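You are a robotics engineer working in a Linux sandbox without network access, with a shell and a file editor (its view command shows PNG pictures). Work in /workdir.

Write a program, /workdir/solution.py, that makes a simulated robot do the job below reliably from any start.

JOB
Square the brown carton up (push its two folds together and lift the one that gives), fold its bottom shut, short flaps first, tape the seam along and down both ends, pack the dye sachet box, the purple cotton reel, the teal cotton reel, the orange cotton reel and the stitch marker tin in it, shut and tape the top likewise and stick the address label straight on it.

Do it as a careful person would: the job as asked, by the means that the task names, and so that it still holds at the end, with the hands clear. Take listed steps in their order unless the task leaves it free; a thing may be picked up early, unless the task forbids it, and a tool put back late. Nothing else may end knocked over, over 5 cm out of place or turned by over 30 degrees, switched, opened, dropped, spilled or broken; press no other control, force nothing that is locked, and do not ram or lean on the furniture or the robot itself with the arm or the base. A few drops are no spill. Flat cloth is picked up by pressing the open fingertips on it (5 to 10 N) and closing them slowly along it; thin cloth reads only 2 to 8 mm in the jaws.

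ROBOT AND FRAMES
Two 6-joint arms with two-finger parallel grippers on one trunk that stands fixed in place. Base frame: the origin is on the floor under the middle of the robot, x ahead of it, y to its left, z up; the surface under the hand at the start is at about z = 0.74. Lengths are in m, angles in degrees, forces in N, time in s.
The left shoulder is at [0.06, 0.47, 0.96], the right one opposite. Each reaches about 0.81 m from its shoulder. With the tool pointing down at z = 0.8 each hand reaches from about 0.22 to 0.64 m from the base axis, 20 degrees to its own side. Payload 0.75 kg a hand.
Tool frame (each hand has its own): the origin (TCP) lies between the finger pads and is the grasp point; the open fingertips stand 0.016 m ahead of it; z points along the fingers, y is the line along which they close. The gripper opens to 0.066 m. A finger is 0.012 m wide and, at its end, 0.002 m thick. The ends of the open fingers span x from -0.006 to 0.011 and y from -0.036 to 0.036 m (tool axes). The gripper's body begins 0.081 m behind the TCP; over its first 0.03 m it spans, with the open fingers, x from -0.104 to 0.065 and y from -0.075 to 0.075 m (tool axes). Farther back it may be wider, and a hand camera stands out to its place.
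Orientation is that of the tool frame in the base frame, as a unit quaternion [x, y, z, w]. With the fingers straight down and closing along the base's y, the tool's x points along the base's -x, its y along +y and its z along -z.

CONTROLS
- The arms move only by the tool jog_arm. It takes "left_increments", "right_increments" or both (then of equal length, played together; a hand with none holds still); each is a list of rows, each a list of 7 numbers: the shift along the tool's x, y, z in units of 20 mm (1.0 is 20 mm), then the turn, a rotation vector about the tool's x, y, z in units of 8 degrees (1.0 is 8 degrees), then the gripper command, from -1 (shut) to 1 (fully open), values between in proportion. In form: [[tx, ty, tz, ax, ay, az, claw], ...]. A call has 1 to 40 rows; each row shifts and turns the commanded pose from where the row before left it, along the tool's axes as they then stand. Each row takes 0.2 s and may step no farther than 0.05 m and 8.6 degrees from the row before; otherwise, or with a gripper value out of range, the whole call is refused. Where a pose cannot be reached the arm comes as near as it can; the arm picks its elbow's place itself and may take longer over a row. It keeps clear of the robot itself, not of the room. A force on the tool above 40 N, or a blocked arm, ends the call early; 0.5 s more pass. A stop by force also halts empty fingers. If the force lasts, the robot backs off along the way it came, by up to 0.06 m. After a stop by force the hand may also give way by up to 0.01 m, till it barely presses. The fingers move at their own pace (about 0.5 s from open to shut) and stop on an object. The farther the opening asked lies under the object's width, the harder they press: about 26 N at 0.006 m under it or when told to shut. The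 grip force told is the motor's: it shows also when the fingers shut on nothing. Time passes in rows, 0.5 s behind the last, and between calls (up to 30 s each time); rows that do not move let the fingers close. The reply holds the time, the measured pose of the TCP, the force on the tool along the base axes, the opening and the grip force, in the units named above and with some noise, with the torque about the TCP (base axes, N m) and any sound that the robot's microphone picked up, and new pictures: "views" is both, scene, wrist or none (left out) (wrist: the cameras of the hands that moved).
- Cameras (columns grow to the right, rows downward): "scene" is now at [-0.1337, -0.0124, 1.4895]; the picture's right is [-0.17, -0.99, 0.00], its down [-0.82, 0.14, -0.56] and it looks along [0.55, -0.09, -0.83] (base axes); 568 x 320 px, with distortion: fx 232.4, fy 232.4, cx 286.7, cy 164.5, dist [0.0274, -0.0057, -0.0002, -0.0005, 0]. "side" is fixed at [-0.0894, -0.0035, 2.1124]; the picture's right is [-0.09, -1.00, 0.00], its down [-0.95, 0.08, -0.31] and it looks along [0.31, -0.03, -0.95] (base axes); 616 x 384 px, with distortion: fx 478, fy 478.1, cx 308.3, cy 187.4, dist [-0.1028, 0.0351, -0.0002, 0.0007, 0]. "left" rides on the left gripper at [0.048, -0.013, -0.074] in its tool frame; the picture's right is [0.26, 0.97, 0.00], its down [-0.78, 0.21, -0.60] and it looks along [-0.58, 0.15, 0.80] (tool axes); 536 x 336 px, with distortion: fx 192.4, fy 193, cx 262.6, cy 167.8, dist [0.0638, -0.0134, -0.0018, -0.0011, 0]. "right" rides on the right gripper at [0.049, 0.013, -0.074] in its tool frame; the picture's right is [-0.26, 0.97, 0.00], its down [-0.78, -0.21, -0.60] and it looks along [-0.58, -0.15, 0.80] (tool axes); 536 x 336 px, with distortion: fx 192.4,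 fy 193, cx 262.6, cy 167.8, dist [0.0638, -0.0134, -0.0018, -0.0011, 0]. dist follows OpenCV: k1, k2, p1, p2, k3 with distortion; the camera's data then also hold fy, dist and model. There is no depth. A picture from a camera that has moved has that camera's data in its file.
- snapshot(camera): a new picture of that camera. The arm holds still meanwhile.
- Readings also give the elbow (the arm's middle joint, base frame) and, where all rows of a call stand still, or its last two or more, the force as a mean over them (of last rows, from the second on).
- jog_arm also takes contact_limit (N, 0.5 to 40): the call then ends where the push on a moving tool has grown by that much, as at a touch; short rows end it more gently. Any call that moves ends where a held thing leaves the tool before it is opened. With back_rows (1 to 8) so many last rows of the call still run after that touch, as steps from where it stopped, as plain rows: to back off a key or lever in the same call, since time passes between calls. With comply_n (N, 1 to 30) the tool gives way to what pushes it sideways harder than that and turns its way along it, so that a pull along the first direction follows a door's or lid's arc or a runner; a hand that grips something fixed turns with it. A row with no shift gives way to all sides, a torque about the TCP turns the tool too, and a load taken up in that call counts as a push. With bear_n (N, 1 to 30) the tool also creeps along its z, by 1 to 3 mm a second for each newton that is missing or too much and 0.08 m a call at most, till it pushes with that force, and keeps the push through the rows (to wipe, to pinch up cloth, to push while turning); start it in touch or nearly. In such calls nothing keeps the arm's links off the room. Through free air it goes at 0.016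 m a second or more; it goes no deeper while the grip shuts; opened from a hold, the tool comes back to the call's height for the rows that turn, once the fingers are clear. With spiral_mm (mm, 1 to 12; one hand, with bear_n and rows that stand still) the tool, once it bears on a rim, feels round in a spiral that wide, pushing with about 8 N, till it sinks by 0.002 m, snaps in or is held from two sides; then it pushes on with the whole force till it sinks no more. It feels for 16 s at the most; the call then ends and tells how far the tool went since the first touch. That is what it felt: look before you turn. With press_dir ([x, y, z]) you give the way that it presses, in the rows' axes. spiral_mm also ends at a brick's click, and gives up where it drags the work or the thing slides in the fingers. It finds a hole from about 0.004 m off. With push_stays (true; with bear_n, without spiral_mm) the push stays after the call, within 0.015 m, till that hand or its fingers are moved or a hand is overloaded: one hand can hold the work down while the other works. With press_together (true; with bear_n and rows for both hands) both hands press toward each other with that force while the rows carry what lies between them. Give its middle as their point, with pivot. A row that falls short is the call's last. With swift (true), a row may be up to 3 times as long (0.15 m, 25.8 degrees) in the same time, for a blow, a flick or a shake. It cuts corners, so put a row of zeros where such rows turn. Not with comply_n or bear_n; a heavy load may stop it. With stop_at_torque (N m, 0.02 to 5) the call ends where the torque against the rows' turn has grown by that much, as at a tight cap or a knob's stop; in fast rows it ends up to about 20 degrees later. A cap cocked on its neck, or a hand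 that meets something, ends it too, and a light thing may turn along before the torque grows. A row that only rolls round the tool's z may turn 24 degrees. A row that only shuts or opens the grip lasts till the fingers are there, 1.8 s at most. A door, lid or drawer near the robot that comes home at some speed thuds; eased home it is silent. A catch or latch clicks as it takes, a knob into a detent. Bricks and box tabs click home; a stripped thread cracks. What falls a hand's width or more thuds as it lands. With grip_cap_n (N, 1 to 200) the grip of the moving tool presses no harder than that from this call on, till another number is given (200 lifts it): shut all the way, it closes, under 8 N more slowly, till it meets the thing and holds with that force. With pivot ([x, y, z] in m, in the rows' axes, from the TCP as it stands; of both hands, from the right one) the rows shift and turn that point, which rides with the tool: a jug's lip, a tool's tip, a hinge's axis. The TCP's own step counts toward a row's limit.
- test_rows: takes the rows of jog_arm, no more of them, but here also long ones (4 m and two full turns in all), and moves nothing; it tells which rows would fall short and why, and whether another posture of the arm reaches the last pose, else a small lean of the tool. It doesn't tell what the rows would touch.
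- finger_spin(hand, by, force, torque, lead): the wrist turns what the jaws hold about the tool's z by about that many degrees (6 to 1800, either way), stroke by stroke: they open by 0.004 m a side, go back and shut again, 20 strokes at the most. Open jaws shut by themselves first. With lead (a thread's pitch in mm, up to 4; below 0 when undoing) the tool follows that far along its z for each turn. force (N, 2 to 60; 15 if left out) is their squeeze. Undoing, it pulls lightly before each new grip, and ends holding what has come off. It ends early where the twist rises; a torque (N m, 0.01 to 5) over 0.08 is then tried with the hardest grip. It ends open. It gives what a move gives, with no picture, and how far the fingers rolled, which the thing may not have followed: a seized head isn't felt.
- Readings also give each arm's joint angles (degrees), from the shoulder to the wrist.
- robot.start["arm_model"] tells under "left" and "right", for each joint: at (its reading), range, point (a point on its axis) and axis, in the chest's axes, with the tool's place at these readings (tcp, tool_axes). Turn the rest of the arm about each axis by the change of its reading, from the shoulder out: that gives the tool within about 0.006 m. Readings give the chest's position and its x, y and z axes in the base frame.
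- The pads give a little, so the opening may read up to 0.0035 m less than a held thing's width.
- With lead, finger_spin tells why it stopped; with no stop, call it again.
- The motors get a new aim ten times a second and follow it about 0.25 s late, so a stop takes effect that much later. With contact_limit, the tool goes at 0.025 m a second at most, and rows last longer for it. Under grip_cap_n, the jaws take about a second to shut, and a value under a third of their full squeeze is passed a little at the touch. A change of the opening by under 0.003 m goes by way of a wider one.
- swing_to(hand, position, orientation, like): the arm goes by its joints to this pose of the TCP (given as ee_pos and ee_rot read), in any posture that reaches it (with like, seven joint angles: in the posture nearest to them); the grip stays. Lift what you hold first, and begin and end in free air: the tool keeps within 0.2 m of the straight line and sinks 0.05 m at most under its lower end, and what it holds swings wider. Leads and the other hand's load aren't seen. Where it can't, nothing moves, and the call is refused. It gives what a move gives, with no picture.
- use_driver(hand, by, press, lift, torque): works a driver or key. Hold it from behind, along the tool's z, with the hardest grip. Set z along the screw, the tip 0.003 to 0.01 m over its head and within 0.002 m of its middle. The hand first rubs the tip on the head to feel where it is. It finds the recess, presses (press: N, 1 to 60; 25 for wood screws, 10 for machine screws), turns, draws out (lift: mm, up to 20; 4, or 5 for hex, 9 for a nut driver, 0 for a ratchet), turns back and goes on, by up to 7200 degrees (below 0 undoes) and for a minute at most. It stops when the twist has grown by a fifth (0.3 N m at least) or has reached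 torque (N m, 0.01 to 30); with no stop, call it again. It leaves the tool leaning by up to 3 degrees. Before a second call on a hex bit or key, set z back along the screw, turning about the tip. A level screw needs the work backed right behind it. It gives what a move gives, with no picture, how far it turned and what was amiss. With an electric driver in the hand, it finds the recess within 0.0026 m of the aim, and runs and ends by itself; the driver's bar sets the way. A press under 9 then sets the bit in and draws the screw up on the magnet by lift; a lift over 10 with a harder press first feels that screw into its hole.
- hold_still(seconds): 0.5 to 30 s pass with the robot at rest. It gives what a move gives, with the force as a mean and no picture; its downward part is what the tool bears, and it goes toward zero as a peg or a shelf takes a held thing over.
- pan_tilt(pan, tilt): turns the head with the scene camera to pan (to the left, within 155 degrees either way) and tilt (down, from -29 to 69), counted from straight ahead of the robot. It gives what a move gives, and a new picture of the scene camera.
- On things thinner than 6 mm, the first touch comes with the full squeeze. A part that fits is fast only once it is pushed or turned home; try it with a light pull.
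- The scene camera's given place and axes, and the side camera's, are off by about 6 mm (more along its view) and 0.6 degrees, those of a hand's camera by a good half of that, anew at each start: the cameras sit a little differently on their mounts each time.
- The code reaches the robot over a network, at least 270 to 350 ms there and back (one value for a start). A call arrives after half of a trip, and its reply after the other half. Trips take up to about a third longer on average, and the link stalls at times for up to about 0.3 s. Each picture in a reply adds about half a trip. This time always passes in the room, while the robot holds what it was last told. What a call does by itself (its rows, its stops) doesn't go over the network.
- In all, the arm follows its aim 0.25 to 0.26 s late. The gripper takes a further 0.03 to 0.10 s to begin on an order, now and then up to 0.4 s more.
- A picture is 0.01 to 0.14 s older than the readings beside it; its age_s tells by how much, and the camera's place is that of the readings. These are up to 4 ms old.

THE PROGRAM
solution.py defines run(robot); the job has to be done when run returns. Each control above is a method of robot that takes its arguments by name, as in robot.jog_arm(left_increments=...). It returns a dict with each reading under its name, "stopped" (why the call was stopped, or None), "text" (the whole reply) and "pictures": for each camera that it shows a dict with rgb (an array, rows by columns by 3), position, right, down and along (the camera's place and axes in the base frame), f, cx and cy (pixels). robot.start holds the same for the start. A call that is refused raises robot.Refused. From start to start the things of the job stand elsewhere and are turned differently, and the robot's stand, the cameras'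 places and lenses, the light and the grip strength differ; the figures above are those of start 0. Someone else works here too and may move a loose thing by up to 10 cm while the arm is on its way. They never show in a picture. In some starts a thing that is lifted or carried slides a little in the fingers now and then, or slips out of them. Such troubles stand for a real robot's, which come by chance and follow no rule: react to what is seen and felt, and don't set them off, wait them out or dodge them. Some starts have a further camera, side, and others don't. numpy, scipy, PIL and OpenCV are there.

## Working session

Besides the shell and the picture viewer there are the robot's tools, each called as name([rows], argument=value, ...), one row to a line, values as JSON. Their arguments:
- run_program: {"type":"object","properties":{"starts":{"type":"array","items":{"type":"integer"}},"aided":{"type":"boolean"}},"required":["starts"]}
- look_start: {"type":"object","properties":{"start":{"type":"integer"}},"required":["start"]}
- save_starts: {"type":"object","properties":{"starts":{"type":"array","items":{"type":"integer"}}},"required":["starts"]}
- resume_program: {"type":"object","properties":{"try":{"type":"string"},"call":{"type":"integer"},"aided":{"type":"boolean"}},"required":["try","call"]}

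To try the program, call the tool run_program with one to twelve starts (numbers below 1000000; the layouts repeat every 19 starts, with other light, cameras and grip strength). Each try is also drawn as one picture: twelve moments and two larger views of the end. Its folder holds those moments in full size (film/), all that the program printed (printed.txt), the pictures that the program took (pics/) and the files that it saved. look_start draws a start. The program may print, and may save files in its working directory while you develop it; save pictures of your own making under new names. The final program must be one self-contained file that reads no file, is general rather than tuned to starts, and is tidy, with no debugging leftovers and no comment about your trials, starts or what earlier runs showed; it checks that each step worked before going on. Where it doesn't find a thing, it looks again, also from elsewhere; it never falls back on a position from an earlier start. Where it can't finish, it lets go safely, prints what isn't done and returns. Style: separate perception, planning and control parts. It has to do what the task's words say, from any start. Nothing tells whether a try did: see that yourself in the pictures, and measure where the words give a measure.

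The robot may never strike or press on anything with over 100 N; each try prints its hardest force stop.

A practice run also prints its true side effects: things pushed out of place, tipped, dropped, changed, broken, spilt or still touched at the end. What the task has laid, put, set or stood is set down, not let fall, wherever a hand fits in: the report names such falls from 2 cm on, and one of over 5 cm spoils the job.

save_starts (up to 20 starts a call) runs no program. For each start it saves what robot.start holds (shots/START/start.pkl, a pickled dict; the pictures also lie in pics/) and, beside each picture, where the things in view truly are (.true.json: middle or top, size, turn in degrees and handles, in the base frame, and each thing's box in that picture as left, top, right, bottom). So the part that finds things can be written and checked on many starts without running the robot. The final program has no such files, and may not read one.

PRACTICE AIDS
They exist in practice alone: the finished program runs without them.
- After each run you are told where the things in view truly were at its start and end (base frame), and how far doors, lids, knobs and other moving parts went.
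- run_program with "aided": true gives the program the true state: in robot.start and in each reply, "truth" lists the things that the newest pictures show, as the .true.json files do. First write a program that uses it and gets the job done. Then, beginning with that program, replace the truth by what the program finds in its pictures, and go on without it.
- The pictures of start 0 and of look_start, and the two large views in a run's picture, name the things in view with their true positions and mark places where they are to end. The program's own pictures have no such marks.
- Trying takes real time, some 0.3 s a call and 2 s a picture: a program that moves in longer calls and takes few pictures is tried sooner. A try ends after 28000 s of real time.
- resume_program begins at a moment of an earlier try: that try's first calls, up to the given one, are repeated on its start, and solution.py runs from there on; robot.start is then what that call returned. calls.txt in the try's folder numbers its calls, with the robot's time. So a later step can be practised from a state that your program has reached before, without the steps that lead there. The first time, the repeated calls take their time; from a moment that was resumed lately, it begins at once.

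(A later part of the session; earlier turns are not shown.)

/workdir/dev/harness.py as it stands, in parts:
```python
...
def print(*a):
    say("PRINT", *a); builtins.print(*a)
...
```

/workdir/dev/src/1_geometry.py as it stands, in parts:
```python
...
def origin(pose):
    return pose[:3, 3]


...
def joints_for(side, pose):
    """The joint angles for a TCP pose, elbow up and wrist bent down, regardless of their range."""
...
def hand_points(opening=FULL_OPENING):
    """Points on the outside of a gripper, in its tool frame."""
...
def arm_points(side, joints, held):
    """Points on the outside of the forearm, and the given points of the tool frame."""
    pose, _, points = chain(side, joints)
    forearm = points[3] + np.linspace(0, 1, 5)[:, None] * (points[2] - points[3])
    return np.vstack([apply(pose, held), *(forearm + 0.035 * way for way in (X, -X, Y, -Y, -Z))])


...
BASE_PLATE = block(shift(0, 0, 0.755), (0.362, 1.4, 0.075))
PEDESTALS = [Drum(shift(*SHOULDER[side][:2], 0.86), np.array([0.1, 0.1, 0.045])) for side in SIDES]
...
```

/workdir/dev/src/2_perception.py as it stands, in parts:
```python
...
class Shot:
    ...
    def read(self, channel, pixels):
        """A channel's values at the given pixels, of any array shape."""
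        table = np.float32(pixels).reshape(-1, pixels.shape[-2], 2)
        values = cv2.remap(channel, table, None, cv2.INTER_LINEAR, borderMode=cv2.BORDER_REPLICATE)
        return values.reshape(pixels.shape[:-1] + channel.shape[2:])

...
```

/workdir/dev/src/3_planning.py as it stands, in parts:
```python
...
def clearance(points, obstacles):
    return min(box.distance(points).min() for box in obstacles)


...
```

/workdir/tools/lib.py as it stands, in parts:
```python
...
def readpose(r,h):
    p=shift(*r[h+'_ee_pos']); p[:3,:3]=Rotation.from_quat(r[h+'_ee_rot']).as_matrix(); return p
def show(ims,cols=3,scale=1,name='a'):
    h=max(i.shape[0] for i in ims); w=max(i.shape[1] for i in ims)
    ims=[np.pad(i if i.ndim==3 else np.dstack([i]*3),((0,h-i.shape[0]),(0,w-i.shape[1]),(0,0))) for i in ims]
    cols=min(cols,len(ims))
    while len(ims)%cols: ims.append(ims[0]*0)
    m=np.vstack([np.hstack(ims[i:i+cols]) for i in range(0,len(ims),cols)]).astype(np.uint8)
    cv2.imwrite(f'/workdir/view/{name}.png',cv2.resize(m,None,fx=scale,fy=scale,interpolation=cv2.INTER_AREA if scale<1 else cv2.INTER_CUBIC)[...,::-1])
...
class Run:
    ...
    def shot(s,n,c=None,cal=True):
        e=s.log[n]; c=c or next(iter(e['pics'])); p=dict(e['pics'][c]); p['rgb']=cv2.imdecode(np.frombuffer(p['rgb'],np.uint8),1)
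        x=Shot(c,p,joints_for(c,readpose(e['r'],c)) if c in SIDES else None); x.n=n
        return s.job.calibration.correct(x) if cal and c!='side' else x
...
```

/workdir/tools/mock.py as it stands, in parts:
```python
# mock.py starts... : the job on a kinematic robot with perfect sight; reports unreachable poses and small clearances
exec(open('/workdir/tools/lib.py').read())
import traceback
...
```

```bash
cd /workdir && sed -n 1,300p dev/src/2_perception.py; sed -n 208,380p dev/src/1_geometry.py | grep -n -i -A14 "gun" | sed -n 1,70p
```

```text
# ======================================================================================
# Perception
# ======================================================================================

TABLE_COLOUR = np.array([0.8, 0.92, 1.0])
WORKTOP = grid(np.arange(0.24, 0.5, 0.01), np.arange(-0.5, 0.3, 0.01), (TABLE,))


def ramp(value, low, high):
    """0 at low and 1 at high, linear between them."""
    return np.clip((value - low) / (high - low), 0, 1).astype(np.float32)


class Shot:
    """One picture with its camera. Until calibrated, the camera is where the robot says."""

    def __init__(self, name, picture, joints=None):
        self.name, self.joints, self.rgb = name, joints, picture["rgb"]
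        self.pose = aimed(picture["position"], picture["along"], np.array(picture["right"]))
        self.mount = self.pose if joints is None else inverse(tool_pose(name, joints)) @ self.pose
        self.focal = np.array([picture["f"], picture.get("fy", picture["f"])])
        self.centre = np.array([picture["cx"], picture["cy"]])
        self.distortion = picture.get("dist", (0.0,) * 5)
        self.gains = np.ones(3)

    @property
    def eye(self):
        return origin(self.pose)

    def locate(self, offsets, mount_error):
        """Moves the camera to where the arm's joint offsets and the error of its mount put it."""
        carrier = np.eye(4) if self.joints is None else tool_pose(self.name, self.joints + offsets)
        self.pose = carrier @ self.mount @ shift(*mount_error[:3]) @ spin(mount_error[3:])

    def project(self, points):
        local = (points - self.eye) @ self.pose[:3, :3]
        x, y = np.moveaxis(local[..., :2] / np.maximum(local[..., 2:], 1e-3), -1, 0)
        k1, k2, p1, p2, k3 = self.distortion
        r2 = np.minimum(x * x + y * y, 3.5)
        radial = 1 + r2 * (k1 + r2 * (k2 + r2 * k3))
        bent = [x * radial + 2 * p1 * x * y + p2 * (r2 + 2 * x * x), y * radial + p1 * (r2 + 2 * y * y) + 2 * p2 * x * y]
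        return np.stack(bent, axis=-1) * self.focal + self.centre

    def shows(self, points):
        pixels = self.project(points)
        inside = np.all((pixels >= 1) & (pixels <= np.array(self.rgb.shape[1::-1]) - 2), axis=-1)
        return inside & ((points - self.eye) @ self.pose[:3, 2] > 0.02)

    def read(self, channel, pixels):
        """A channel's values at the given pixels, of any array shape."""
        table = np.float32(pixels).reshape(-1, pixels.shape[-2], 2)
        values = cv2.remap(channel, table, None, cv2.INTER_LINEAR, borderMode=cv2.BORDER_REPLICATE)
        return values.reshape(pixels.shape[:-1] + channel.shape[2:])

    def at(self, channel, points):
        """A channel's values at points in space; 0 where they are out of the picture."""
        return self.read(channel, self.project(points)) * self.shows(points)

    @cached_property
    def untoned(self):
        """The picture, smoothed, with the camera's flattening of bright colours undone."""
        linear = (np.float32(self.rgb) / 255)**2.2
        return cv2.GaussianBlur((linear / (1 - 0.65 * linear))**(1 / 2.2), (0, 0), 0.7)

    def worktop(self):
        """The colours seen where the table's top is."""
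        points = WORKTOP[self.shows(WORKTOP)]
        return self.read(self.untoned, self.project(points)) if len(points) else np.zeros((0, 3))

    def table_colour(self):
        """The colour that the bare table has in this picture; None if too little of it shows."""
        colours = self.worktop()
        total = colours.sum(axis=1)
        pale = (total > 0.7 * np.percentile([0, *total], 80)) & (colours[:, 0] - colours[:, 2] < 0.07 * total)
        return np.median(colours[pale], axis=0) if pale.sum() > 20 else None

    @cached_property
    def colour(self):
        """The picture, balanced and exposed so that the table has its true colour."""
        colours = self.worktop() * self.gains / TABLE_COLOUR
        exposures = colours.mean(axis=1)
        table = (np.ptp(colours, axis=1) < 0.12 * exposures) & (exposures > 0.5)
        exposure = np.median(exposures[table]) if table.sum() > 60 else 1.0
        return np.float32(self.untoned * self.gains / exposure)

    @cached_property
    def light(self):
        return self.colour.mean(axis=2)

    @cached_property
    def warmth(self):
        """About 0.2 on card, 0 on white and grey, and -0.07 on the table."""
        return (self.colour[..., 0] - self.colour[..., 2]) / (3 * self.light + 0.15)

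    @cached_property
    def card(self):
        """1 on card and other warm colours, -1 on light or cold ones, 0 on the dark arms, which may hide card."""
        light = ramp(self.warmth, 0.1, 0.05) * ramp(self.light, 0.45, 0.6)
        cold = ramp(self.warmth, -0.02, -0.05) * ramp(self.light, 0.2, 0.3)
        return ramp(self.warmth, 0.075, 0.13) * ramp(self.light, 0.1, 0.2) - np.maximum(light, cold)

    @cached_property
    def hues(self):
        """For each colour that the things have, how much a pixel is of it, from 0 to 1."""
        red, green, blue = np.moveaxis(self.colour / (3 * self.light[..., None] + 0.15), -1, 0)
        lit = ramp(self.light, 0.35, 0.5)
        hues = {"purple": ramp(np.minimum(red, blue) - green, 0.03, 0.1),
                "teal": ramp(np.minimum(green, blue) - red, 0.1, 0.19) * ramp(self.light, 0.15, 0.25),
                "orange": ramp(red - blue, 0.25, 0.33) * ramp(green - blue, 0.06, 0.12),
                "red": ramp(red - green, 0.15, 0.27) * ramp(np.abs(green - blue), 0.1, 0.06),
                "bright": ramp(self.light, 0.5, 1.0)}
        plain = 1 - np.maximum.reduce([hues[name] for name in ("purple", "teal", "orange", "red")])
        paleness = ramp(self.warmth, -0.055, -0.02)
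        hues["white"] = paleness * ramp(self.warmth, 0.15, 0.11) * plain * ramp(self.light, 0.5, 0.75)
        hues["table"] = (1 - paleness) * plain * lit
        return hues


# ---- Finding a shape in views from above ---------------------------------------------

class Chart:
    """A square grid of cells on a level plane, onto which pictures and shapes are drawn."""

    def __init__(self, centre, half, cell):
        self.centre, self.cell, self.middle = np.array(centre, float), cell, int(round(half / cell))
        steps = np.arange(-self.middle, self.middle + 1) * cell
        self.points = self.centre + np.stack([*np.meshgrid(steps, steps), np.zeros((len(steps),) * 2)], axis=-1)

    def shadow(self, boxes, eye):
        """The cells that blocks cover as seen from eye."""
        mask = np.zeros(self.points.shape[:2], np.uint8)
        for box in boxes:
            rays = box.corners() - eye
            spots = eye + rays * ((self.centre[2] - eye[2]) / np.minimum(rays[:, 2], -0.02))[:, None]
            cells = ((spots - self.centre)[:, :2] / self.cell + self.middle) * 16
            cv2.fillConvexPoly(mask, cv2.convexHull(np.int32(np.round(cells))), 1, shift=4)
        return np.float32(mask)


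def correlate(values, template):
    return cv2.filter2D(values, -1, template, borderType=cv2.BORDER_CONSTANT)


@dataclass(frozen=True)
class Patch:
    """A level part of a pattern, and how much each hue seen there speaks for the thing.

    It is the band from inner to outer round a rectangle, which may be as small as a point.
    """
    height: float
    hues: dict
    outer: float
    inner: float = -1.0
    half: tuple = (0.0, 0.0)
    centre: tuple = (0.0, 0.0)

    def stencil(self, chart, yaw):
        distance = outside(np.abs(apply(turn(Z, -yaw), chart.points)[..., :2] - self.centre) - self.half)
        cover = ramp(np.minimum(self.outer - distance, distance - self.inner), -chart.cell / 2, chart.cell / 2)
        return cover / cover.sum()

    def size(self):
        return length(self.centre) + length(self.half) + self.outer


def reel_pattern(hue):
    top, radius = TABLE + REEL[2], REEL[0] / 2
    return [Patch(top, {hue: 0.5, "white": -0.2, "table": -0.5}, radius, 0.016), Patch(top, {hue: -0.3, "white": 0.2}, 0.015),
            Patch(TABLE + REEL[2] / 2, {hue: 0.3, "table": -0.3}, radius),
            Patch(TABLE + REEL[2] / 2, {hue: -0.3, "table": 0.2}, radius + 0.025, radius + 0.01)]


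def dye_box_pattern():
    long, short, height = ITEMS["dye sachet box"]
    half = (long / 2, short / 2)
    inside, around = {"white": 0.3, "purple": 0.3, "table": -0.3}, {"white": -0.2, "purple": -0.2, "table": 0.2}
    return [Patch(TABLE + height, {"purple": 0.5}, 0, half=half)] + [
        patch for level in (TABLE, TABLE + height) for patch in (Patch(level, inside, 0, half=half), Patch(level, around, 0.012, 0, half))]


def tin_pattern():
    """A white lid; the side is bare metal, which mirrors what is near."""
    top, radius = TABLE + TIN[2], TIN[0] / 2
    coloured = dict.fromkeys(("purple", "teal", "orange", "red"), -0.6)
    return [Patch(top, {"white": 0.7, "table": -0.6, **coloured}, radius), Patch(top, {"white": -0.6, "table": 0.2}, radius + 0.012, radius),
            Patch(TABLE, {"white": 0.1, "table": -0.1}, radius)]


LABEL_HALF = (LABEL_LENGTH / 2, LABEL_WIDTH / 2)
PATTERNS = {
    "purple cotton reel": reel_pattern("purple"),
    "teal cotton reel": reel_pattern("teal"),
    "orange cotton reel": reel_pattern("orange"),
    "dye sachet box": dye_box_pattern(),
    "stitch marker tin": tin_pattern(),
    "address label": [Patch(LABEL_HEIGHT, {"white": 0.4, "table": -0.4}, 0, half=LABEL_HALF),
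                      Patch(LABEL_HEIGHT, {"bright": 0.6}, 0, -0.007, LABEL_HALF),
                      Patch(LABEL_HEIGHT, {"bright": -0.6, "white": -0.1}, 0.01, 0, LABEL_HALF)],
    "tape gun": [Patch(TABLE + 0.055, {"red": 0.4, "orange": -0.3, "table": -0.3}, 0.038, centre=GUN_HUB[:2]),
                 Patch(TABLE + 0.055, {"orange": 0.3, "red": -0.3, "table": -0.3}, ROLL_RADIUS, 0.039, centre=GUN_HUB[:2]),
                 Patch(TABLE + 0.03, {"red": 0.4, "table": -0.4}, 0, half=(0.06, 0.0115), centre=GUN_HANDLE[:2]),
                 Patch(TABLE + 0.03, {"red": -0.3}, 0.02, 0, (0.06, 0.0115), GUN_HANDLE[:2])],
    "leaflet": [Patch(TABLE, {"white": 0.6, "table": -0.6}, 0, half=(0.01, 0.21), centre=(0.01, 0)),
                Patch(TABLE, {"white": -0.6, "table": 0.4}, 0, half=(0.01, 0.21), centre=(-0.01, 0)),
                Patch(TABLE, {"white": -0.2}, 0, half=(0.01, 0.02), centre=(0.01, 0.235)),
                Patch(TABLE, {"white": -0.2}, 0, half=(0.01, 0.02), centre=(0.01, -0.235))],
}
UPTURNED_GUN = [Patch(TABLE + 0.052, {"red": 0.2, "orange": -0.2, "table": -0.2}, 0, half=(0.02, 0.008), centre=(0.04, -0.031)),
                Patch(TABLE + 0.052, {"orange": 0.2, "red": -0.2, "table": -0.2}, 0, half=(0.02, 0.006), centre=(0.04, -0.052)),
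                Patch(TABLE + 0.055, {"red": -0.6, "orange": -0.6}, 0, half=(0.05, 0.025), centre=(0.025, 0.01)),
                Patch(TABLE + 0.03, {"red": 0.6, "table": -0.4}, 0, half=(0.06, 0.0115), centre=(-0.093, 0.017)),
                Patch(TABLE + 0.03, {"red": -0.4}, 0.02, 0, (0.06, 0.0115), (-0.093, 0.017))]
TURNS = {"dye sachet box": range(-90, 90, 10), "address label": range(-42, 43, 6), "tape gun": range(-180, 180, 6),
         "leaflet": range(-30, 31, 3)}


def match(shots, pattern, centre, radius, yaws, cell, others, level):
    """The pose, level above the table, where a pattern fits the pictures best, and its best score in any one of them.

    What the pictures show of the other things does not count.
    """
    size = max(patch.size() for patch in pattern)
    charts = {patch.height: Chart((*centre[:2], patch.height + level), radius + size, cell) for patch in pattern}
    chart, stencil = Chart((*centre[:2], TABLE + level), radius + size, cell), Chart((0, 0, 0), size + cell, cell)
    allowed = length(chart.points - chart.centre) <= radius
    for box in others:
        allowed &= box.distance(chart.points + 0.014 * Z) > 0.012
    distances = [length(chart.points - shot.eye) for shot in shots]
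    sharpness = [np.maximum(ramp((shot.eye[2] - TABLE) / far, 0.5, 0.65), ramp(far, 0.28, 0.22)) for shot, far in zip(shots, distances)]
    worth = {height: [sharp * (1 - plane.shadow(others, shot.eye)) for shot, sharp in zip(shots, sharpness)]
             for height, plane in charts.items()}
    views = [[shot.at(sum(weight * shot.hues[hue] for hue, weight in patch.hues.items()), charts[patch.height].points) * share
              for shot, share in zip(shots, worth[patch.height])] for patch in pattern]
    best = (-np.inf, (0, 0), 0)
    for yaw in yaws:
        score = sum(correlate(np.float32(sum(seen)), patch.stencil(stencil, yaw)) for patch, seen in zip(pattern, views))
        index = np.unravel_index(np.argmax(np.where(allowed, score, -np.inf)), allowed.shape)
        best = max(best, (score[index], index, yaw), key=lambda entry: entry[0])
    _, index, yaw = best
    singly = sum(np.array([correlate(np.float32(view), patch.stencil(stencil, yaw))[index] for view in seen])
                 for patch, seen in zip(pattern, views))
    return placed(*chart.points[index], yaw), singly.max() * allowed[index]


def best_match(shots, name, centre, radius, others, level=0.0, upturned=False):
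    """The place within radius of centre that looks most like the named thing, and its score."""
    pattern, yaws = UPTURNED_GUN if upturned else PATTERNS[name], TURNS.get(name, (0,))
    pose, _ = match(shots, pattern, centre, radius, yaws, 0.004, others, level)
    yaws = heading(pose) + np.linspace(-0.75, 0.75, 7) * (yaws[1] - yaws[0]) if name in TURNS else yaws
    pose, score = match(shots, pattern, origin(pose), 0.008, yaws, 0.003 if name == "leaflet" else 0.001, others, level)
    return pose @ shift(z=GUN_SIZE[2]) @ turn(X, 180) if upturned else pose, score


def find(shots, name, centre, radius, others=(), least=0.35, upturned=(False,)):
    """Where the named thing is within radius of centre, among the blocks of other things; None if it does not show.

    For the tape gun, upturned lists the ways in which it may lie.
    """
    pose, score = max((best_match(shots, name, centre, radius, others, upturned=way) for way in upturned), key=lambda entry: entry[1])
    find.score, find.pose = score, pose  #DEV
    return pose if score > least else None


def find_inside(shots, name, carton, packed):
    """Where the named thing is in the open carton, on its floor or on the packed blocks; None if it does not show."""
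    tops = [box.corners()[:, 2].max() for box in packed]
    found = []
    for top in {TABLE + 2 * CARD, *np.round(tops, 3)}:
        higher = [box for box, other in zip(packed, tops) if other > top + 0.005]
        pose, score = best_match(shots, name, origin(carton.pose), 0.1, higher, top - TABLE)
        distinct = score > (0.15 if "reel" in name else 0.55)
        borne = top < TABLE + 0.01 or distinct and any(box.distance(origin(pose)) < 0.01 for box in packed)
        say("      level", round(top - TABLE, 3), round(score, 2), borne)  #DEV
        if borne and np.all(np.abs(apply(inverse(carton.pose), origin(pose))[:2]) < (HALF_LENGTH - 0.015, HALF_WIDTH - 0.012)):
            found.append((score, pose))
    score, pose = max(found, key=lambda entry: entry[0], default=(0, None))
    find.score = score  #DEV
    return pose if score > 0.15 else None


def table_top(shot):
    """The part of the table that is seen to be there, as a flat block."""
    chart = Chart((0.4, -0.1, TABLE), 0.8, 0.005)
    bare = (shot.at(shot.hues["table"] * (shot.light > 0.58), chart.points) > 0.4) & (np.abs(chart.points[..., 0] - 0.4) < 0.2)
    _, parts, sizes, _ = cv2.connectedComponentsWithStats(cv2.morphologyEx(np.uint8(bare), cv2.MORPH_OPEN, np.ones((3, 3))))
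    points = chart.points[(parts > 0) & (sizes[parts, cv2.CC_STAT_AREA] > 400)]
    (near, right), (_, left) = np.percentile(points[:, :2], (1, 99), axis=0)
    return block(shift((near + 0.8) / 2, (left + right) / 2, TABLE), (0.8 - near, left - right, 0.0))


def search_blocks(shots, channels, boxes, centre, radius, turns, cell):
    """The motion, by up to radius and one of the turns about centre, that lays blocks best on the shots' channels, and its score."""
    chart, stencil = Chart(centre, 60 * cell + radius, cell), Chart(centre, 60 * cell, cell)
    views = [shot.at(channel, chart.points) for shot, channel in zip(shots, channels)]
    within = length(chart.points - centre) <= radius
    best = (np.eye(4), -np.inf)
    for angle in turns:
        turned = [replace(box, pose=placed(*centre, angle) @ shift(*-centre) @ box.pose) for box in boxes]
16:# The tape gun's frame: x along the handle towards the roller, z along the roll's axle.
17:GUN_SIZE = (0.31, 0.125, 0.058)
18:GUN_HUB, GUN_HANDLE, GUN_ROLLER = np.array([[0.04, 0.007, 0], [-0.093, -0.017, 0], [0.139, -0.048, 0]])
19-ROLL_RADIUS, ROLLER_RADIUS = 0.055, 0.015
20-
21-
22-def outside(beyond):
23-    """The distance from a shape, given how far a point lies beyond each pair of its sides."""
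24-    return length(np.maximum(beyond, 0)) + np.minimum(beyond.max(axis=-1), 0)
25-
26-
27-@dataclass(frozen=True)
28-class Box:
29-    """A block, by the pose of its middle and its half sizes."""
30-    pose: np.ndarray
31-    half: np.ndarray
32-
--
81:    box = block(place, ITEMS.get(name, GUN_SIZE))
82-    return [Drum(box.pose, box.half) if box.half[0] == box.half[1] else box]
83-
84-
85-def bulks(places, *without):
86-    return [box for name, place in places.items() if name not in without for box in bulk(name, place)]
87-
88-
89:def gun_blocks(gun):
90:    """The tape gun's roll and handle, which have warm colours."""
91:    roll = [Box(gun @ shift(*GUN_HUB) @ turn(Z, angle), np.array([ROLL_RADIUS, 0.0147, 0.024])) for angle in range(0, 180, 30)]
92:    return roll + [Box(gun @ shift(*GUN_HANDLE), np.array([0.062, 0.0115, 0.016]))]
93-
94-
95-@dataclass(frozen=True)
96-class Carton:
97-    """The carton as a tube of four walls with a flap at both ends of each.
98-
99-    Its frame has x along the long walls and z through the tube. Skew is the angle between
100-    a long and a short wall. The flaps of the upper (+z) and lower end are listed for the
101-    walls at -y, +x, +y, -x, by how far they are folded in.
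102-    """
103-    pose: np.ndarray
104-    skew: float = 90.0
105-    upper: tuple = (0.0, 0.0, 0.0, 0.0)
106-    lower: tuple = (0.0, 0.0, 0.0, 0.0)
```

```bash
cd /workdir && cat > /tmp/b.py <<'E'
exec(open('tools/lib.py').read())
D=pickle.load(open('runs/112_start221/body.pkl','rb'))
import re,collections
print(collections.Counter(re.sub(r'[\d.]+','#',t)[:150] for _,t in D).most_common(6))
rows=[]
for p,t in D:
    j=joints_for('right',p); bad='body' in t; 
    room=clearance(arm_points('right',j,hand_points()),[BASE_PLATE,*PEDESTALS])
    rows.append((bad,'short' in t and not bad,j[2],room,*origin(p),j[1],j[4]))
rows=np.array(rows,float)
ok=(rows[:,2]<=166)&(rows[:,3]>=0.012)
print('passing',ok.sum(),'bad among',rows[ok,0].sum())
print(rows[ok&(rows[:,0]>0)].round(3))
R=Run('113_start240')
for n in (202,209):
    p=readpose(R.log[n]['r'],'right'); j=joints_for('right',p); print(j.round(1), [round(clearance(arm_points('right',j,hand_points()),[b]),3) for b in (BASE_PLATE,*PEDESTALS)], origin(p))
    print(R.log[n]['r'].get('right_joint angles'))
print(R.job.calibration.offsets['right'])
E
python3 /tmp/b.py
```

```text
[('every row is in reach', 343), ("right hand would fall short: row # (row #: the arm would meet the robot's body; short by # m and # degrees; no clear posture reaches the last pose fro", 70), ('right hand would fall short: row # (row #: joint # at its end (# is at the shoulder); short by # m and # degrees; another posture of the arm reaches t', 6), ("right hand would fall short: row # (row #: the arm would meet the robot's body; short by # m and # degrees; another posture of the arm reaches the las", 1)]
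passing 327 bad among 1.0
[[  1.      0.    161.381   0.035   0.235  -0.367   0.927 -49.889  35.225]]
[-39.7  -6.1 159.3 101.2  21.2  51.4] [np.float64(0.017), np.float64(0.888), np.float64(0.011)] [ 0.305  -0.5813  0.8369]
[-39.6, -6.1, 0.0, 159.2, 101.1, 21.1, 51.5]
[-41.7 -11.5 159.7  93.3  23.7  59.4] [np.float64(0.03), np.float64(0.882), np.float64(0.01)] [ 0.3055 -0.5814  0.8577]
[-41.9, -11.3, 0.0, 159.6, 93.5, 24.0, 58.9]
[ 1.6568  0.4503 -0.435  -5.7043  0.3006 -1.598 ]
```

```bash
cd /workdir && cat > /tmp/b.py <<'E'
exec(open('tools/lib.py').read())
ims=[]
for s in (228,229,237,238,243,246):
    R=Run(f'113_start{s}')
    ns=[n for n,e in R.log.items() if 'right' in e['pics'] and any(t['name']=='red tape gun' and abs(t['tilt']-90)<10 and t['centre'][2]<0.8 for t in e['r'].get('truth',[]))]
    g=[t for t in R.log[ns[-1]]['r']['truth'] if t['name']=='red tape gun'][0]
    print(s,ns,g['centre'],g['yaw'],g['tilt'],g['handles'])
    for n in (ns[1] if len(ns)>1 else ns[0],ns[-1]): ims.append(R.shot(n,'right').rgb)
show(ims,3,0.9)
E
python3 /tmp/b.py
```

```text
228 [220, 225, 227, 236, 241, 243, 252, 257, 259, 268, 273, 275, 284, 289, 291] [0.458, -0.478, 0.789] 117.0 90 [[0.5, -0.561, 0.772]]
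229 [294, 299, 301, 312, 317, 319, 322, 332, 342, 351, 356, 358, 361] [0.483, -0.446, 0.789] 146.0 90 [[0.561, -0.498, 0.772]]
237 [180, 185, 187, 198, 203, 205, 214, 219, 221, 230, 235, 237, 246, 251, 253] [0.416, -0.511, 0.789] 97.0 90 [[0.427, -0.604, 0.772]]
238 [213, 218, 221, 231, 240, 245, 248, 258, 267, 272, 275] [0.491, -0.503, 0.789] 130.0 90 [[0.551, -0.575, 0.772]]
243 [170, 179, 184, 186, 195, 200, 202, 211, 216, 218, 227, 232, 234] [0.468, -0.468, 0.789] 111.0 90 [[0.501, -0.556, 0.772]]
246 [228, 231, 241, 261, 266, 268, 281] [0.532, -0.436, 0.79] -166.0 90 [[0.623, -0.413, 0.774]]
```

View /workdir/view/a.png

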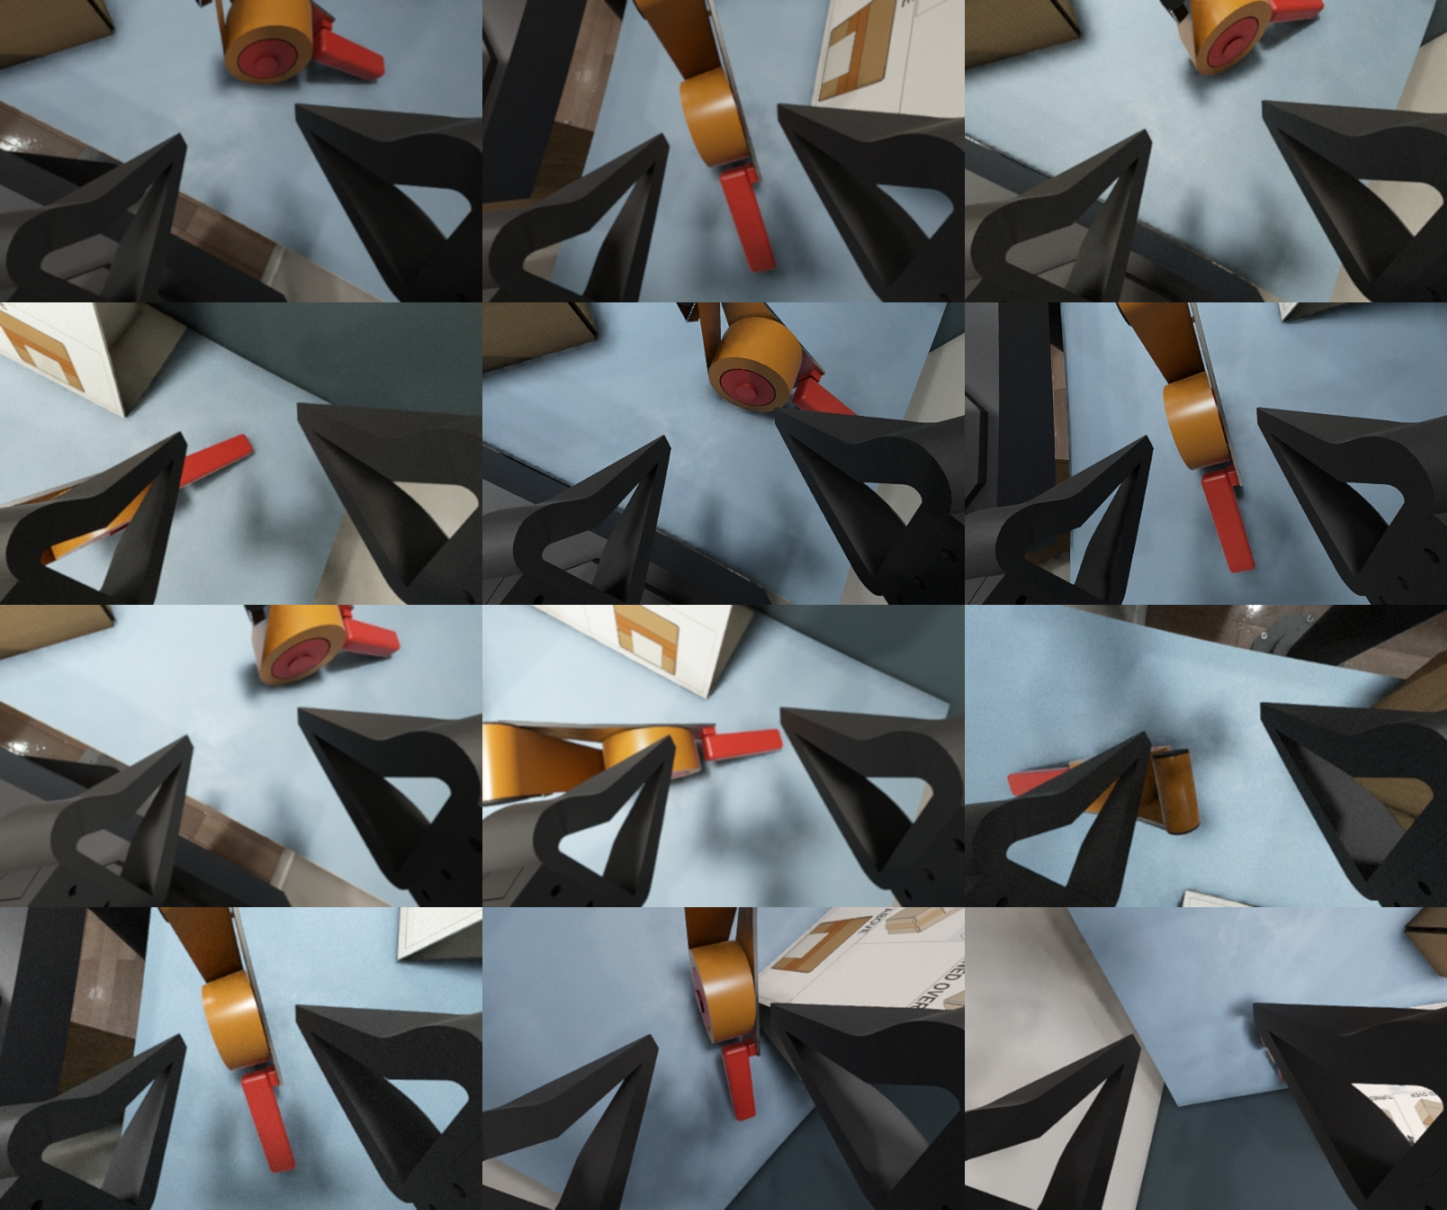

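```bash
cd /workdir && for f in runs/*/log.txt; do c=$(grep -c "slipped\|left the\|leaves the" $f); [ $c -gt 0 ] && echo "$f $c: $(grep -i "has slipped\|left the\|leaves the" $f | head -3 | cut -c1-110 | tr '\n' '|')"; done | grep -v "^runs/113\|^runs/100\|^runs/094" | cut -c1-330
```

```text
runs/063_start0/log.txt 2:     TEXT stopped in row 7 (left hand): the held thing left the tool; the commanded pose is now the measured on|<run_path>.Stopped: stopped in row 7 (left hand): the held thing left the tool; the commanded pose is now the |
runs/071_start3/log.txt 3:     TEXT stopped in row 5 (left hand): the held thing left the tool; the commanded pose is now the measured on|    TEXT stopped (left hand): the held thing left the tool; the commanded pose is now the measured one|PRINT Trying again: stopped in row 5 (left hand): the held thing left the tool.|
runs/073_start0/log.txt 3:     TEXT stopped in row 10 (right hand): the held thing left the tool; the commanded pose is now the measured |PRINT Trying again: stopped in row 10 (right hand): the held thing left the tool.|PRINT The tape gun has slipped from the fingers.|
runs/078_start5/log.txt 4:     TEXT stopped in row 5 (right hand): the held thing left the tool; the commanded pose is now the measured o|    TEXT stopped (right hand): the held thing left the tool; the commanded pose is now the measured one|    TEXT stopped (left hand): the held thing left the tool; the commanded pose is now th
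runs/083_start11/log.txt 3: PRINT Trying again: the carton has slipped from the fingers.|PRINT Trying again: the carton has slipped from the fingers.|PRINT Trying again: the carton has slipped from the fingers.|
runs/083_start16/log.txt 3:     TEXT stopped in row 20 (right hand): the held thing left the tool; the commanded pose is now the measured |PRINT Trying again: stopped in row 20 (right hand): the held thing left the tool.|PRINT The tape gun has slipped from the fingers.|
runs/083_start4/log.txt 1: PRINT Trying again: the carton has slipped from the fingers.|
runs/083_start9/log.txt 1: PRINT Trying again: the carton has slipped from the fingers.|
runs/084_start11/log.txt 1: EXC Failure the carton has slipped from the fingers @ stand_up:2247 turn_over:2239|
runs/085_start11/log.txt 1: EXC Failure the carton has slipped from the fingers @ stand_up:2247 turn_over:2239|
runs/087_start11/log.txt 1: EXC Failure the carton has slipped from the fingers @ stand_up:2249 turn_over:2241|
runs/091_start16/log.txt 3:     TEXT stopped in row 7 (left hand): the held thing left the tool; the commanded pose is now the measured on|PRINT Trying again: stopped in row 7 (left hand): the held thing left the tool.|PRINT The orange cotton reel has slipped from the fingers.|
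runs/091_start17/log.txt 3:     TEXT stopped in row 11 (right hand): the held thing left the tool; the commanded pose is now the measured |PRINT Trying again: stopped in row 11 (right hand): the held thing left the tool.|PRINT The tape gun has slipped from the fingers.|
runs/091_start4/log.txt 3:     TEXT stopped in row 24 (right hand): the held thing left the tool; the commanded pose is now the measured |PRINT Trying again: stopped in row 24 (right hand): the held thing left the tool.|PRINT The tape gun has slipped from the fingers.|
runs/097_start9/log.txt 3: PRINT The dye sachet box has slipped from the fingers.|PRINT The purple cotton reel has slipped from the fingers.|PRINT The teal cotton reel has slipped from the fingers.|
runs/098_start9/log.txt 5: PRINT The dye sachet box has slipped from the fingers.|PRINT The purple cotton reel has slipped from the fingers.|PRINT The teal cotton reel has slipped from the fingers.|
runs/108_start213/log.txt 3:     TEXT stopped in row 16 (right hand): the held thing left the tool; the commanded pose is now the measured |PRINT Trying again: stopped in row 16 (right hand): the held thing left the tool.|PRINT The tape gun has slipped from the fingers.|
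runs/108_start219/log.txt 3:     TEXT stopped in row 21 (right hand): the held thing left the tool; the commanded pose is now the measured |PRINT Trying again: stopped in row 21 (right hand): the held thing left the tool.|PRINT The tape gun has slipped from the fingers.|
runs/108_start224/log.txt 6:     TEXT stopped in row 5 (left hand): the held thing left the tool; the commanded pose is now the measured on|PRINT Trying again: stopped in row 5 (left hand): the held thing left the tool.|    TEXT stopped in row 11 (right hand): the held thing left the tool; the commanded pose is now the measured 
```

```bash
cd /workdir && cat > /tmp/b.py <<'E'
import pickle,glob,numpy as np
for name in ('073_start0','083_start16','091_start17','091_start4','108_start213','108_start219','108_start224'):
    L=pickle.load(open(f'runs/{name}/log.pkl','rb'))['log']
    for i,e in enumerate(L):
        t=e['r'].get('text','')
        if 'right hand): the held thing left' in t and 'row' in t:
            # time since closing
            j=i-1
            while L[j]['r'].get('right_opening',0.02)<0.04: j-=1
            g=[(x['n'],t) for x in L[i:i+40] for t in x['r'].get('truth',[]) if t['name']=='red tape gun']
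            print(name,e['n'],e.get('where',''),'t since open %.1f'%(e['r']['time_s']-L[j]['r'].get('time_s',0)),np.round(e['r']['right_ee_pos'],2),[(n,t['centre'],t['yaw'],t['tilt']) for n,t in g[1:2]], e.keys())
E
python3 /tmp/b.py | cut -c1-260; for n in 073_start0 083_start16 091_start17 091_start4 108_start213 108_start219 108_start224; do grep -B3 "TEXT stopped in row.*right hand): the held" runs/$n/log.txt | cut -c1-150; echo; done
```

```text
073_start0 391 ['take:2078', 'take_gun:2252'] t since open 4.8 [ 0.46 -0.61  0.83] [(392, [0.511, -0.591, 0.769], 4.0, 0)] dict_keys(['n', 'name', 'where', 'r', 'pics', 'cal', 'goal'])
083_start16 228 ['travel:1960', 'set_down:2127'] t since open 85.8 [ 0.4  -0.57  1.01] [(229, [0.51, -0.533, 0.769], 116.0, 0)] dict_keys(['n', 'name', 'where', 'r', 'pics', 'cal', 'goal'])
091_start17 368 ['take:2121', 'take_gun:2311'] t since open 5.0 [ 0.43 -0.6   0.85] [(369, [0.468, -0.598, 0.769], -6.0, 0)] dict_keys(['n', 'name', 'where', 'r', 'pics', 'cal', 'goal'])
091_start4 466 ['travel:1958', 'set_down:2126'] t since open 89.7 [ 0.44 -0.51  1.02] [(470, [0.335, -0.385, 0.767], 46.0, 176)] dict_keys(['n', 'name', 'where', 'r', 'pics', 'cal', 'goal'])
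108_start213 228 ['set_down:2268', 'put_back:2278'] t since open 97.3 [ 0.41 -0.61  0.78] [(229, [0.463, -0.643, 0.769], 20.0, 0)] dict_keys(['n', 'name', 'where', 'r', 'pics', 'cal', 'goal'])
108_start219 223 ['travel:2097', 'set_down:2267'] t since open 88.1 [ 0.43 -0.51  1.02] [(227, [0.564, -0.445, 0.769], 102.0, 0)] dict_keys(['n', 'name', 'where', 'r', 'pics', 'cal', 'goal'])
108_start224 369 ['take:2262', 'take_gun:2494'] t since open 4.9 [ 0.42 -0.49  0.85] [(370, [0.47, -0.469, 0.769], 9.0, 0)] dict_keys(['n', 'name', 'where', 'r', 'pics', 'cal', 'goal'])
389 t884 take_gun:2250 jog_ | r [ 0.452 -0.61   0.757] e[ 1  0 -4] r0.5
390 t886 take:2072 jog_ | r [ 0.453 -0.611  0.757] e[ 3 -1 -4] r0.5 o0.0217
391 t889 take:2078 jog_ | r [ 0.457 -0.613  0.839] e[  6  -2 -92] r1.7 o0.0000
    TEXT stopped in row 10 (right hand): the held thing left the tool; the commanded pose is now the measured one

   >> roller [-164   -1   39] believed [-149    0   51] lean 30 []
227 t515 lay_tape:2345 jog_ | l [ 0.398 -0.008  0.987] e[4 3 3] r0.5
228 t520 travel:1960 jog_ | r [ 0.407 -0.571  1.002] e[ 86 150  71] r74.1 o0.0000
    TEXT stopped in row 20 (right hand): the held thing left the tool; the commanded pose is now the measured one

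366 t836 take_gun:2309 jog_ | r [ 0.422 -0.603  0.763] e[3 0 2] r0.7
367 t838 take:2115 jog_ | r [ 0.42  -0.603  0.764] e[1 0 3] r0.8 o0.0216
368 t841 take:2121 jog_ | r [ 0.425 -0.602  0.854] e[  6   1 -77] r1.5 o0.0000
    TEXT stopped in row 11 (right hand): the held thing left the tool; the commanded pose is now the measured one

465 t1065 lay_tape:2351 jog_ | l [ 0.409 -0.009  0.916] e[1 0 7] r0.7
466 t1070 travel:1958 jog_ | r [ 0.444 -0.514  1.03 ] e[ 31 103  99] r67.5 o0.0000
    TEXT heard: thud
    TEXT stopped in row 24 (right hand): the held thing left the tool; the commanded pose is now the measured one

   >> roller [-159   -9   47] believed [-148    0   51] lean 30 []
226 t537 lay_tape:2568 jog_ | l [ 0.417 -0.004  0.988] e[1 2 5] r0.9
228 t549 set_down:2268 jog_ | r [ 0.415 -0.623  0.778] e[ 2 -5  5] r1.2 o0.0000
    TEXT stopped in row 16 (right hand): the held thing left the tool; the commanded pose is now the measured one

222 t514 lay_tape:2568 jog_ | l [0.414 0.001 0.987] e[1 2 4] r0.6
223 t519 travel:2097 jog_ | r [ 0.432 -0.51   1.019] e[ 70 125  88] r87.3 o0.0000
    TEXT heard: thud
    TEXT stopped in row 21 (right hand): the held thing left the tool; the commanded pose is now the measured one

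367 t847 take_gun:2492 jog_ | r [ 0.419 -0.482  0.763] e[ 2 -1  2] r0.3
368 t849 take:2256 jog_ | r [ 0.418 -0.482  0.762] e[ 1 -1  1] r0.1 o0.0219
369 t852 take:2262 jog_ | r [ 0.423 -0.483  0.85 ] e[  6  -2 -81] r1.2 o0.0000
    TEXT stopped in row 11 (right hand): the held thing left the tool; the commanded pose is now the measured one
```

```bash
cd /workdir && cp -r dev/src dev/src_old7 && cat tools/ed.py && grep -n "upturned" dev/src/*.py tools/*.py dev/*.py | cut -c1-170; sed -n 222,290p dev/src/1_geometry.py
```

```text
def sub(f,*pairs):
    p='/workdir/dev/src/'+f; s=open(p).read()
    for a,b in pairs:
        assert s.count(a)==1,(f,s.count(a),a[:70]); s=s.replace(a,b)
    open(p,'w').write(s)
def between(f,a,b,new):
    p='/workdir/dev/src/'+f; s=open(p).read(); assert s.count(a)==1,(f,s.count(a),a); i=s.index(a); j=s.index(b,i) if b else len(s)
    open(p,'w').write(s[:i]+new+s[j:])
G,P,PL,C,J='1_geometry.py','2_perception.py','3_planning.py','4_control.py','5_job.py'
dev/src/2_perception.py:247:def best_match(shots, name, centre, radius, others, level=0.0, upturned=False):
dev/src/2_perception.py:249:    pattern, yaws = UPTURNED_GUN if upturned else PATTERNS[name], TURNS.get(name, (0,))
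dev/src/2_perception.py:253:    return pose @ shift(z=GUN_SIZE[2]) @ turn(X, 180) if upturned else pose, score
dev/src/2_perception.py:256:def find(shots, name, centre, radius, others=(), least=0.35, upturned=(False,)):
dev/src/2_perception.py:259:    For the tape gun, upturned lists the ways in which it may lie.
dev/src/2_perception.py:261:    pose, score = max((best_match(shots, name, centre, radius, others, upturned=way) for way in upturned), key=lambda entry: entry[1])
dev/src/5_job.py:166:        upturned = (False, True) if name == "tape gun" and self.gun_home is not None else (False,)
dev/src/5_job.py:173:                if self.notice(name, [self.look(side)], target, 0.2, upturned=upturned):
dev/src/5_job.py:181:        notice = partial(self.notice, name, [shot], origin(expected), upturned=[expected[2, 2] < 0])

# The tape gun's frame: x along the handle towards the roller, z along the roll's axle.
GUN_SIZE = (0.31, 0.125, 0.058)
GUN_HUB, GUN_HANDLE, GUN_ROLLER = np.array([[0.04, 0.007, 0], [-0.093, -0.017, 0], [0.139, -0.048, 0]])
ROLL_RADIUS, ROLLER_RADIUS = 0.055, 0.015


def outside(beyond):
    """The distance from a shape, given how far a point lies beyond each pair of its sides."""
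    return length(np.maximum(beyond, 0)) + np.minimum(beyond.max(axis=-1), 0)


@dataclass(frozen=True)
class Box:
    """A block, by the pose of its middle and its half sizes."""
    pose: np.ndarray
    half: np.ndarray

    def corners(self):
        return apply(self.pose, grid((-1, 1), (-1, 1), (-1, 1)) * self.half)

    def distance(self, points):
        """How far points are from the block; negative inside it."""
        return outside(np.abs(apply(inverse(self.pose), points)) - self.half)

    def hit(self, eye, points):
        """Which of the rays from eye through the points meet the block."""
        local = inverse(self.pose)
        start = apply(local, eye)
        rays = apply(local, points) - start + 1e-12
        near, far = (-self.half - start) / rays, (self.half - start) / rays
        return np.minimum(near, far).max(axis=-1) < np.maximum(near, far).min(axis=-1)


class Drum(Box):
    """The upright cylinder that fills a block."""

    def corners(self):
        return apply(self.pose, [(cos(angle), sin(angle), end) for angle in range(0, 360, 30) for end in (-1, 1)] * self.half)

    def distance(self, points):
        local = apply(inverse(self.pose), points)
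        return outside(np.stack([length(local[..., :2]), np.abs(local[..., 2])], axis=-1) - self.half[1:])


def block(pose, size):
    """A block of the given size that stands on a pose."""
    return Box(pose @ shift(z=size[2] / 2), np.array(size) / 2)


BASE_PLATE = block(shift(0, 0, 0.755), (0.362, 1.4, 0.075))
PEDESTALS = [Drum(shift(*SHOULDER[side][:2], 0.86), np.array([0.1, 0.1, 0.045])) for side in SIDES]


def hand_bulk(pose):
    return [Box(pose @ shift(z=-0.09), np.array([0.03, 0.075, 0.106])), Box(pose @ shift(-0.02, 0, -0.11), np.array([0.085, 0.025, 0.036]))]


def bulk(name, place):
    """The room that a thing takes at its place on the table."""
    if name == "leaflet":
        return [block(place @ turn(Y, 20) @ shift(0.1), (0.2, 0.42, 0.285))]
    if name == "label feeder":
        return [block(place @ shift(0.026), (0.118, 0.12, LABEL_HEIGHT - TABLE))]
    if name == "address label":
        return bulk("label feeder", place) + [block(place @ shift(z=LABEL_HEIGHT - TABLE - 0.01), (LABEL_LENGTH, LABEL_WIDTH, 0.01))]
    box = block(place, ITEMS.get(name, GUN_SIZE))
    return [Drum(box.pose, box.half) if box.half[0] == box.half[1] else box]
```

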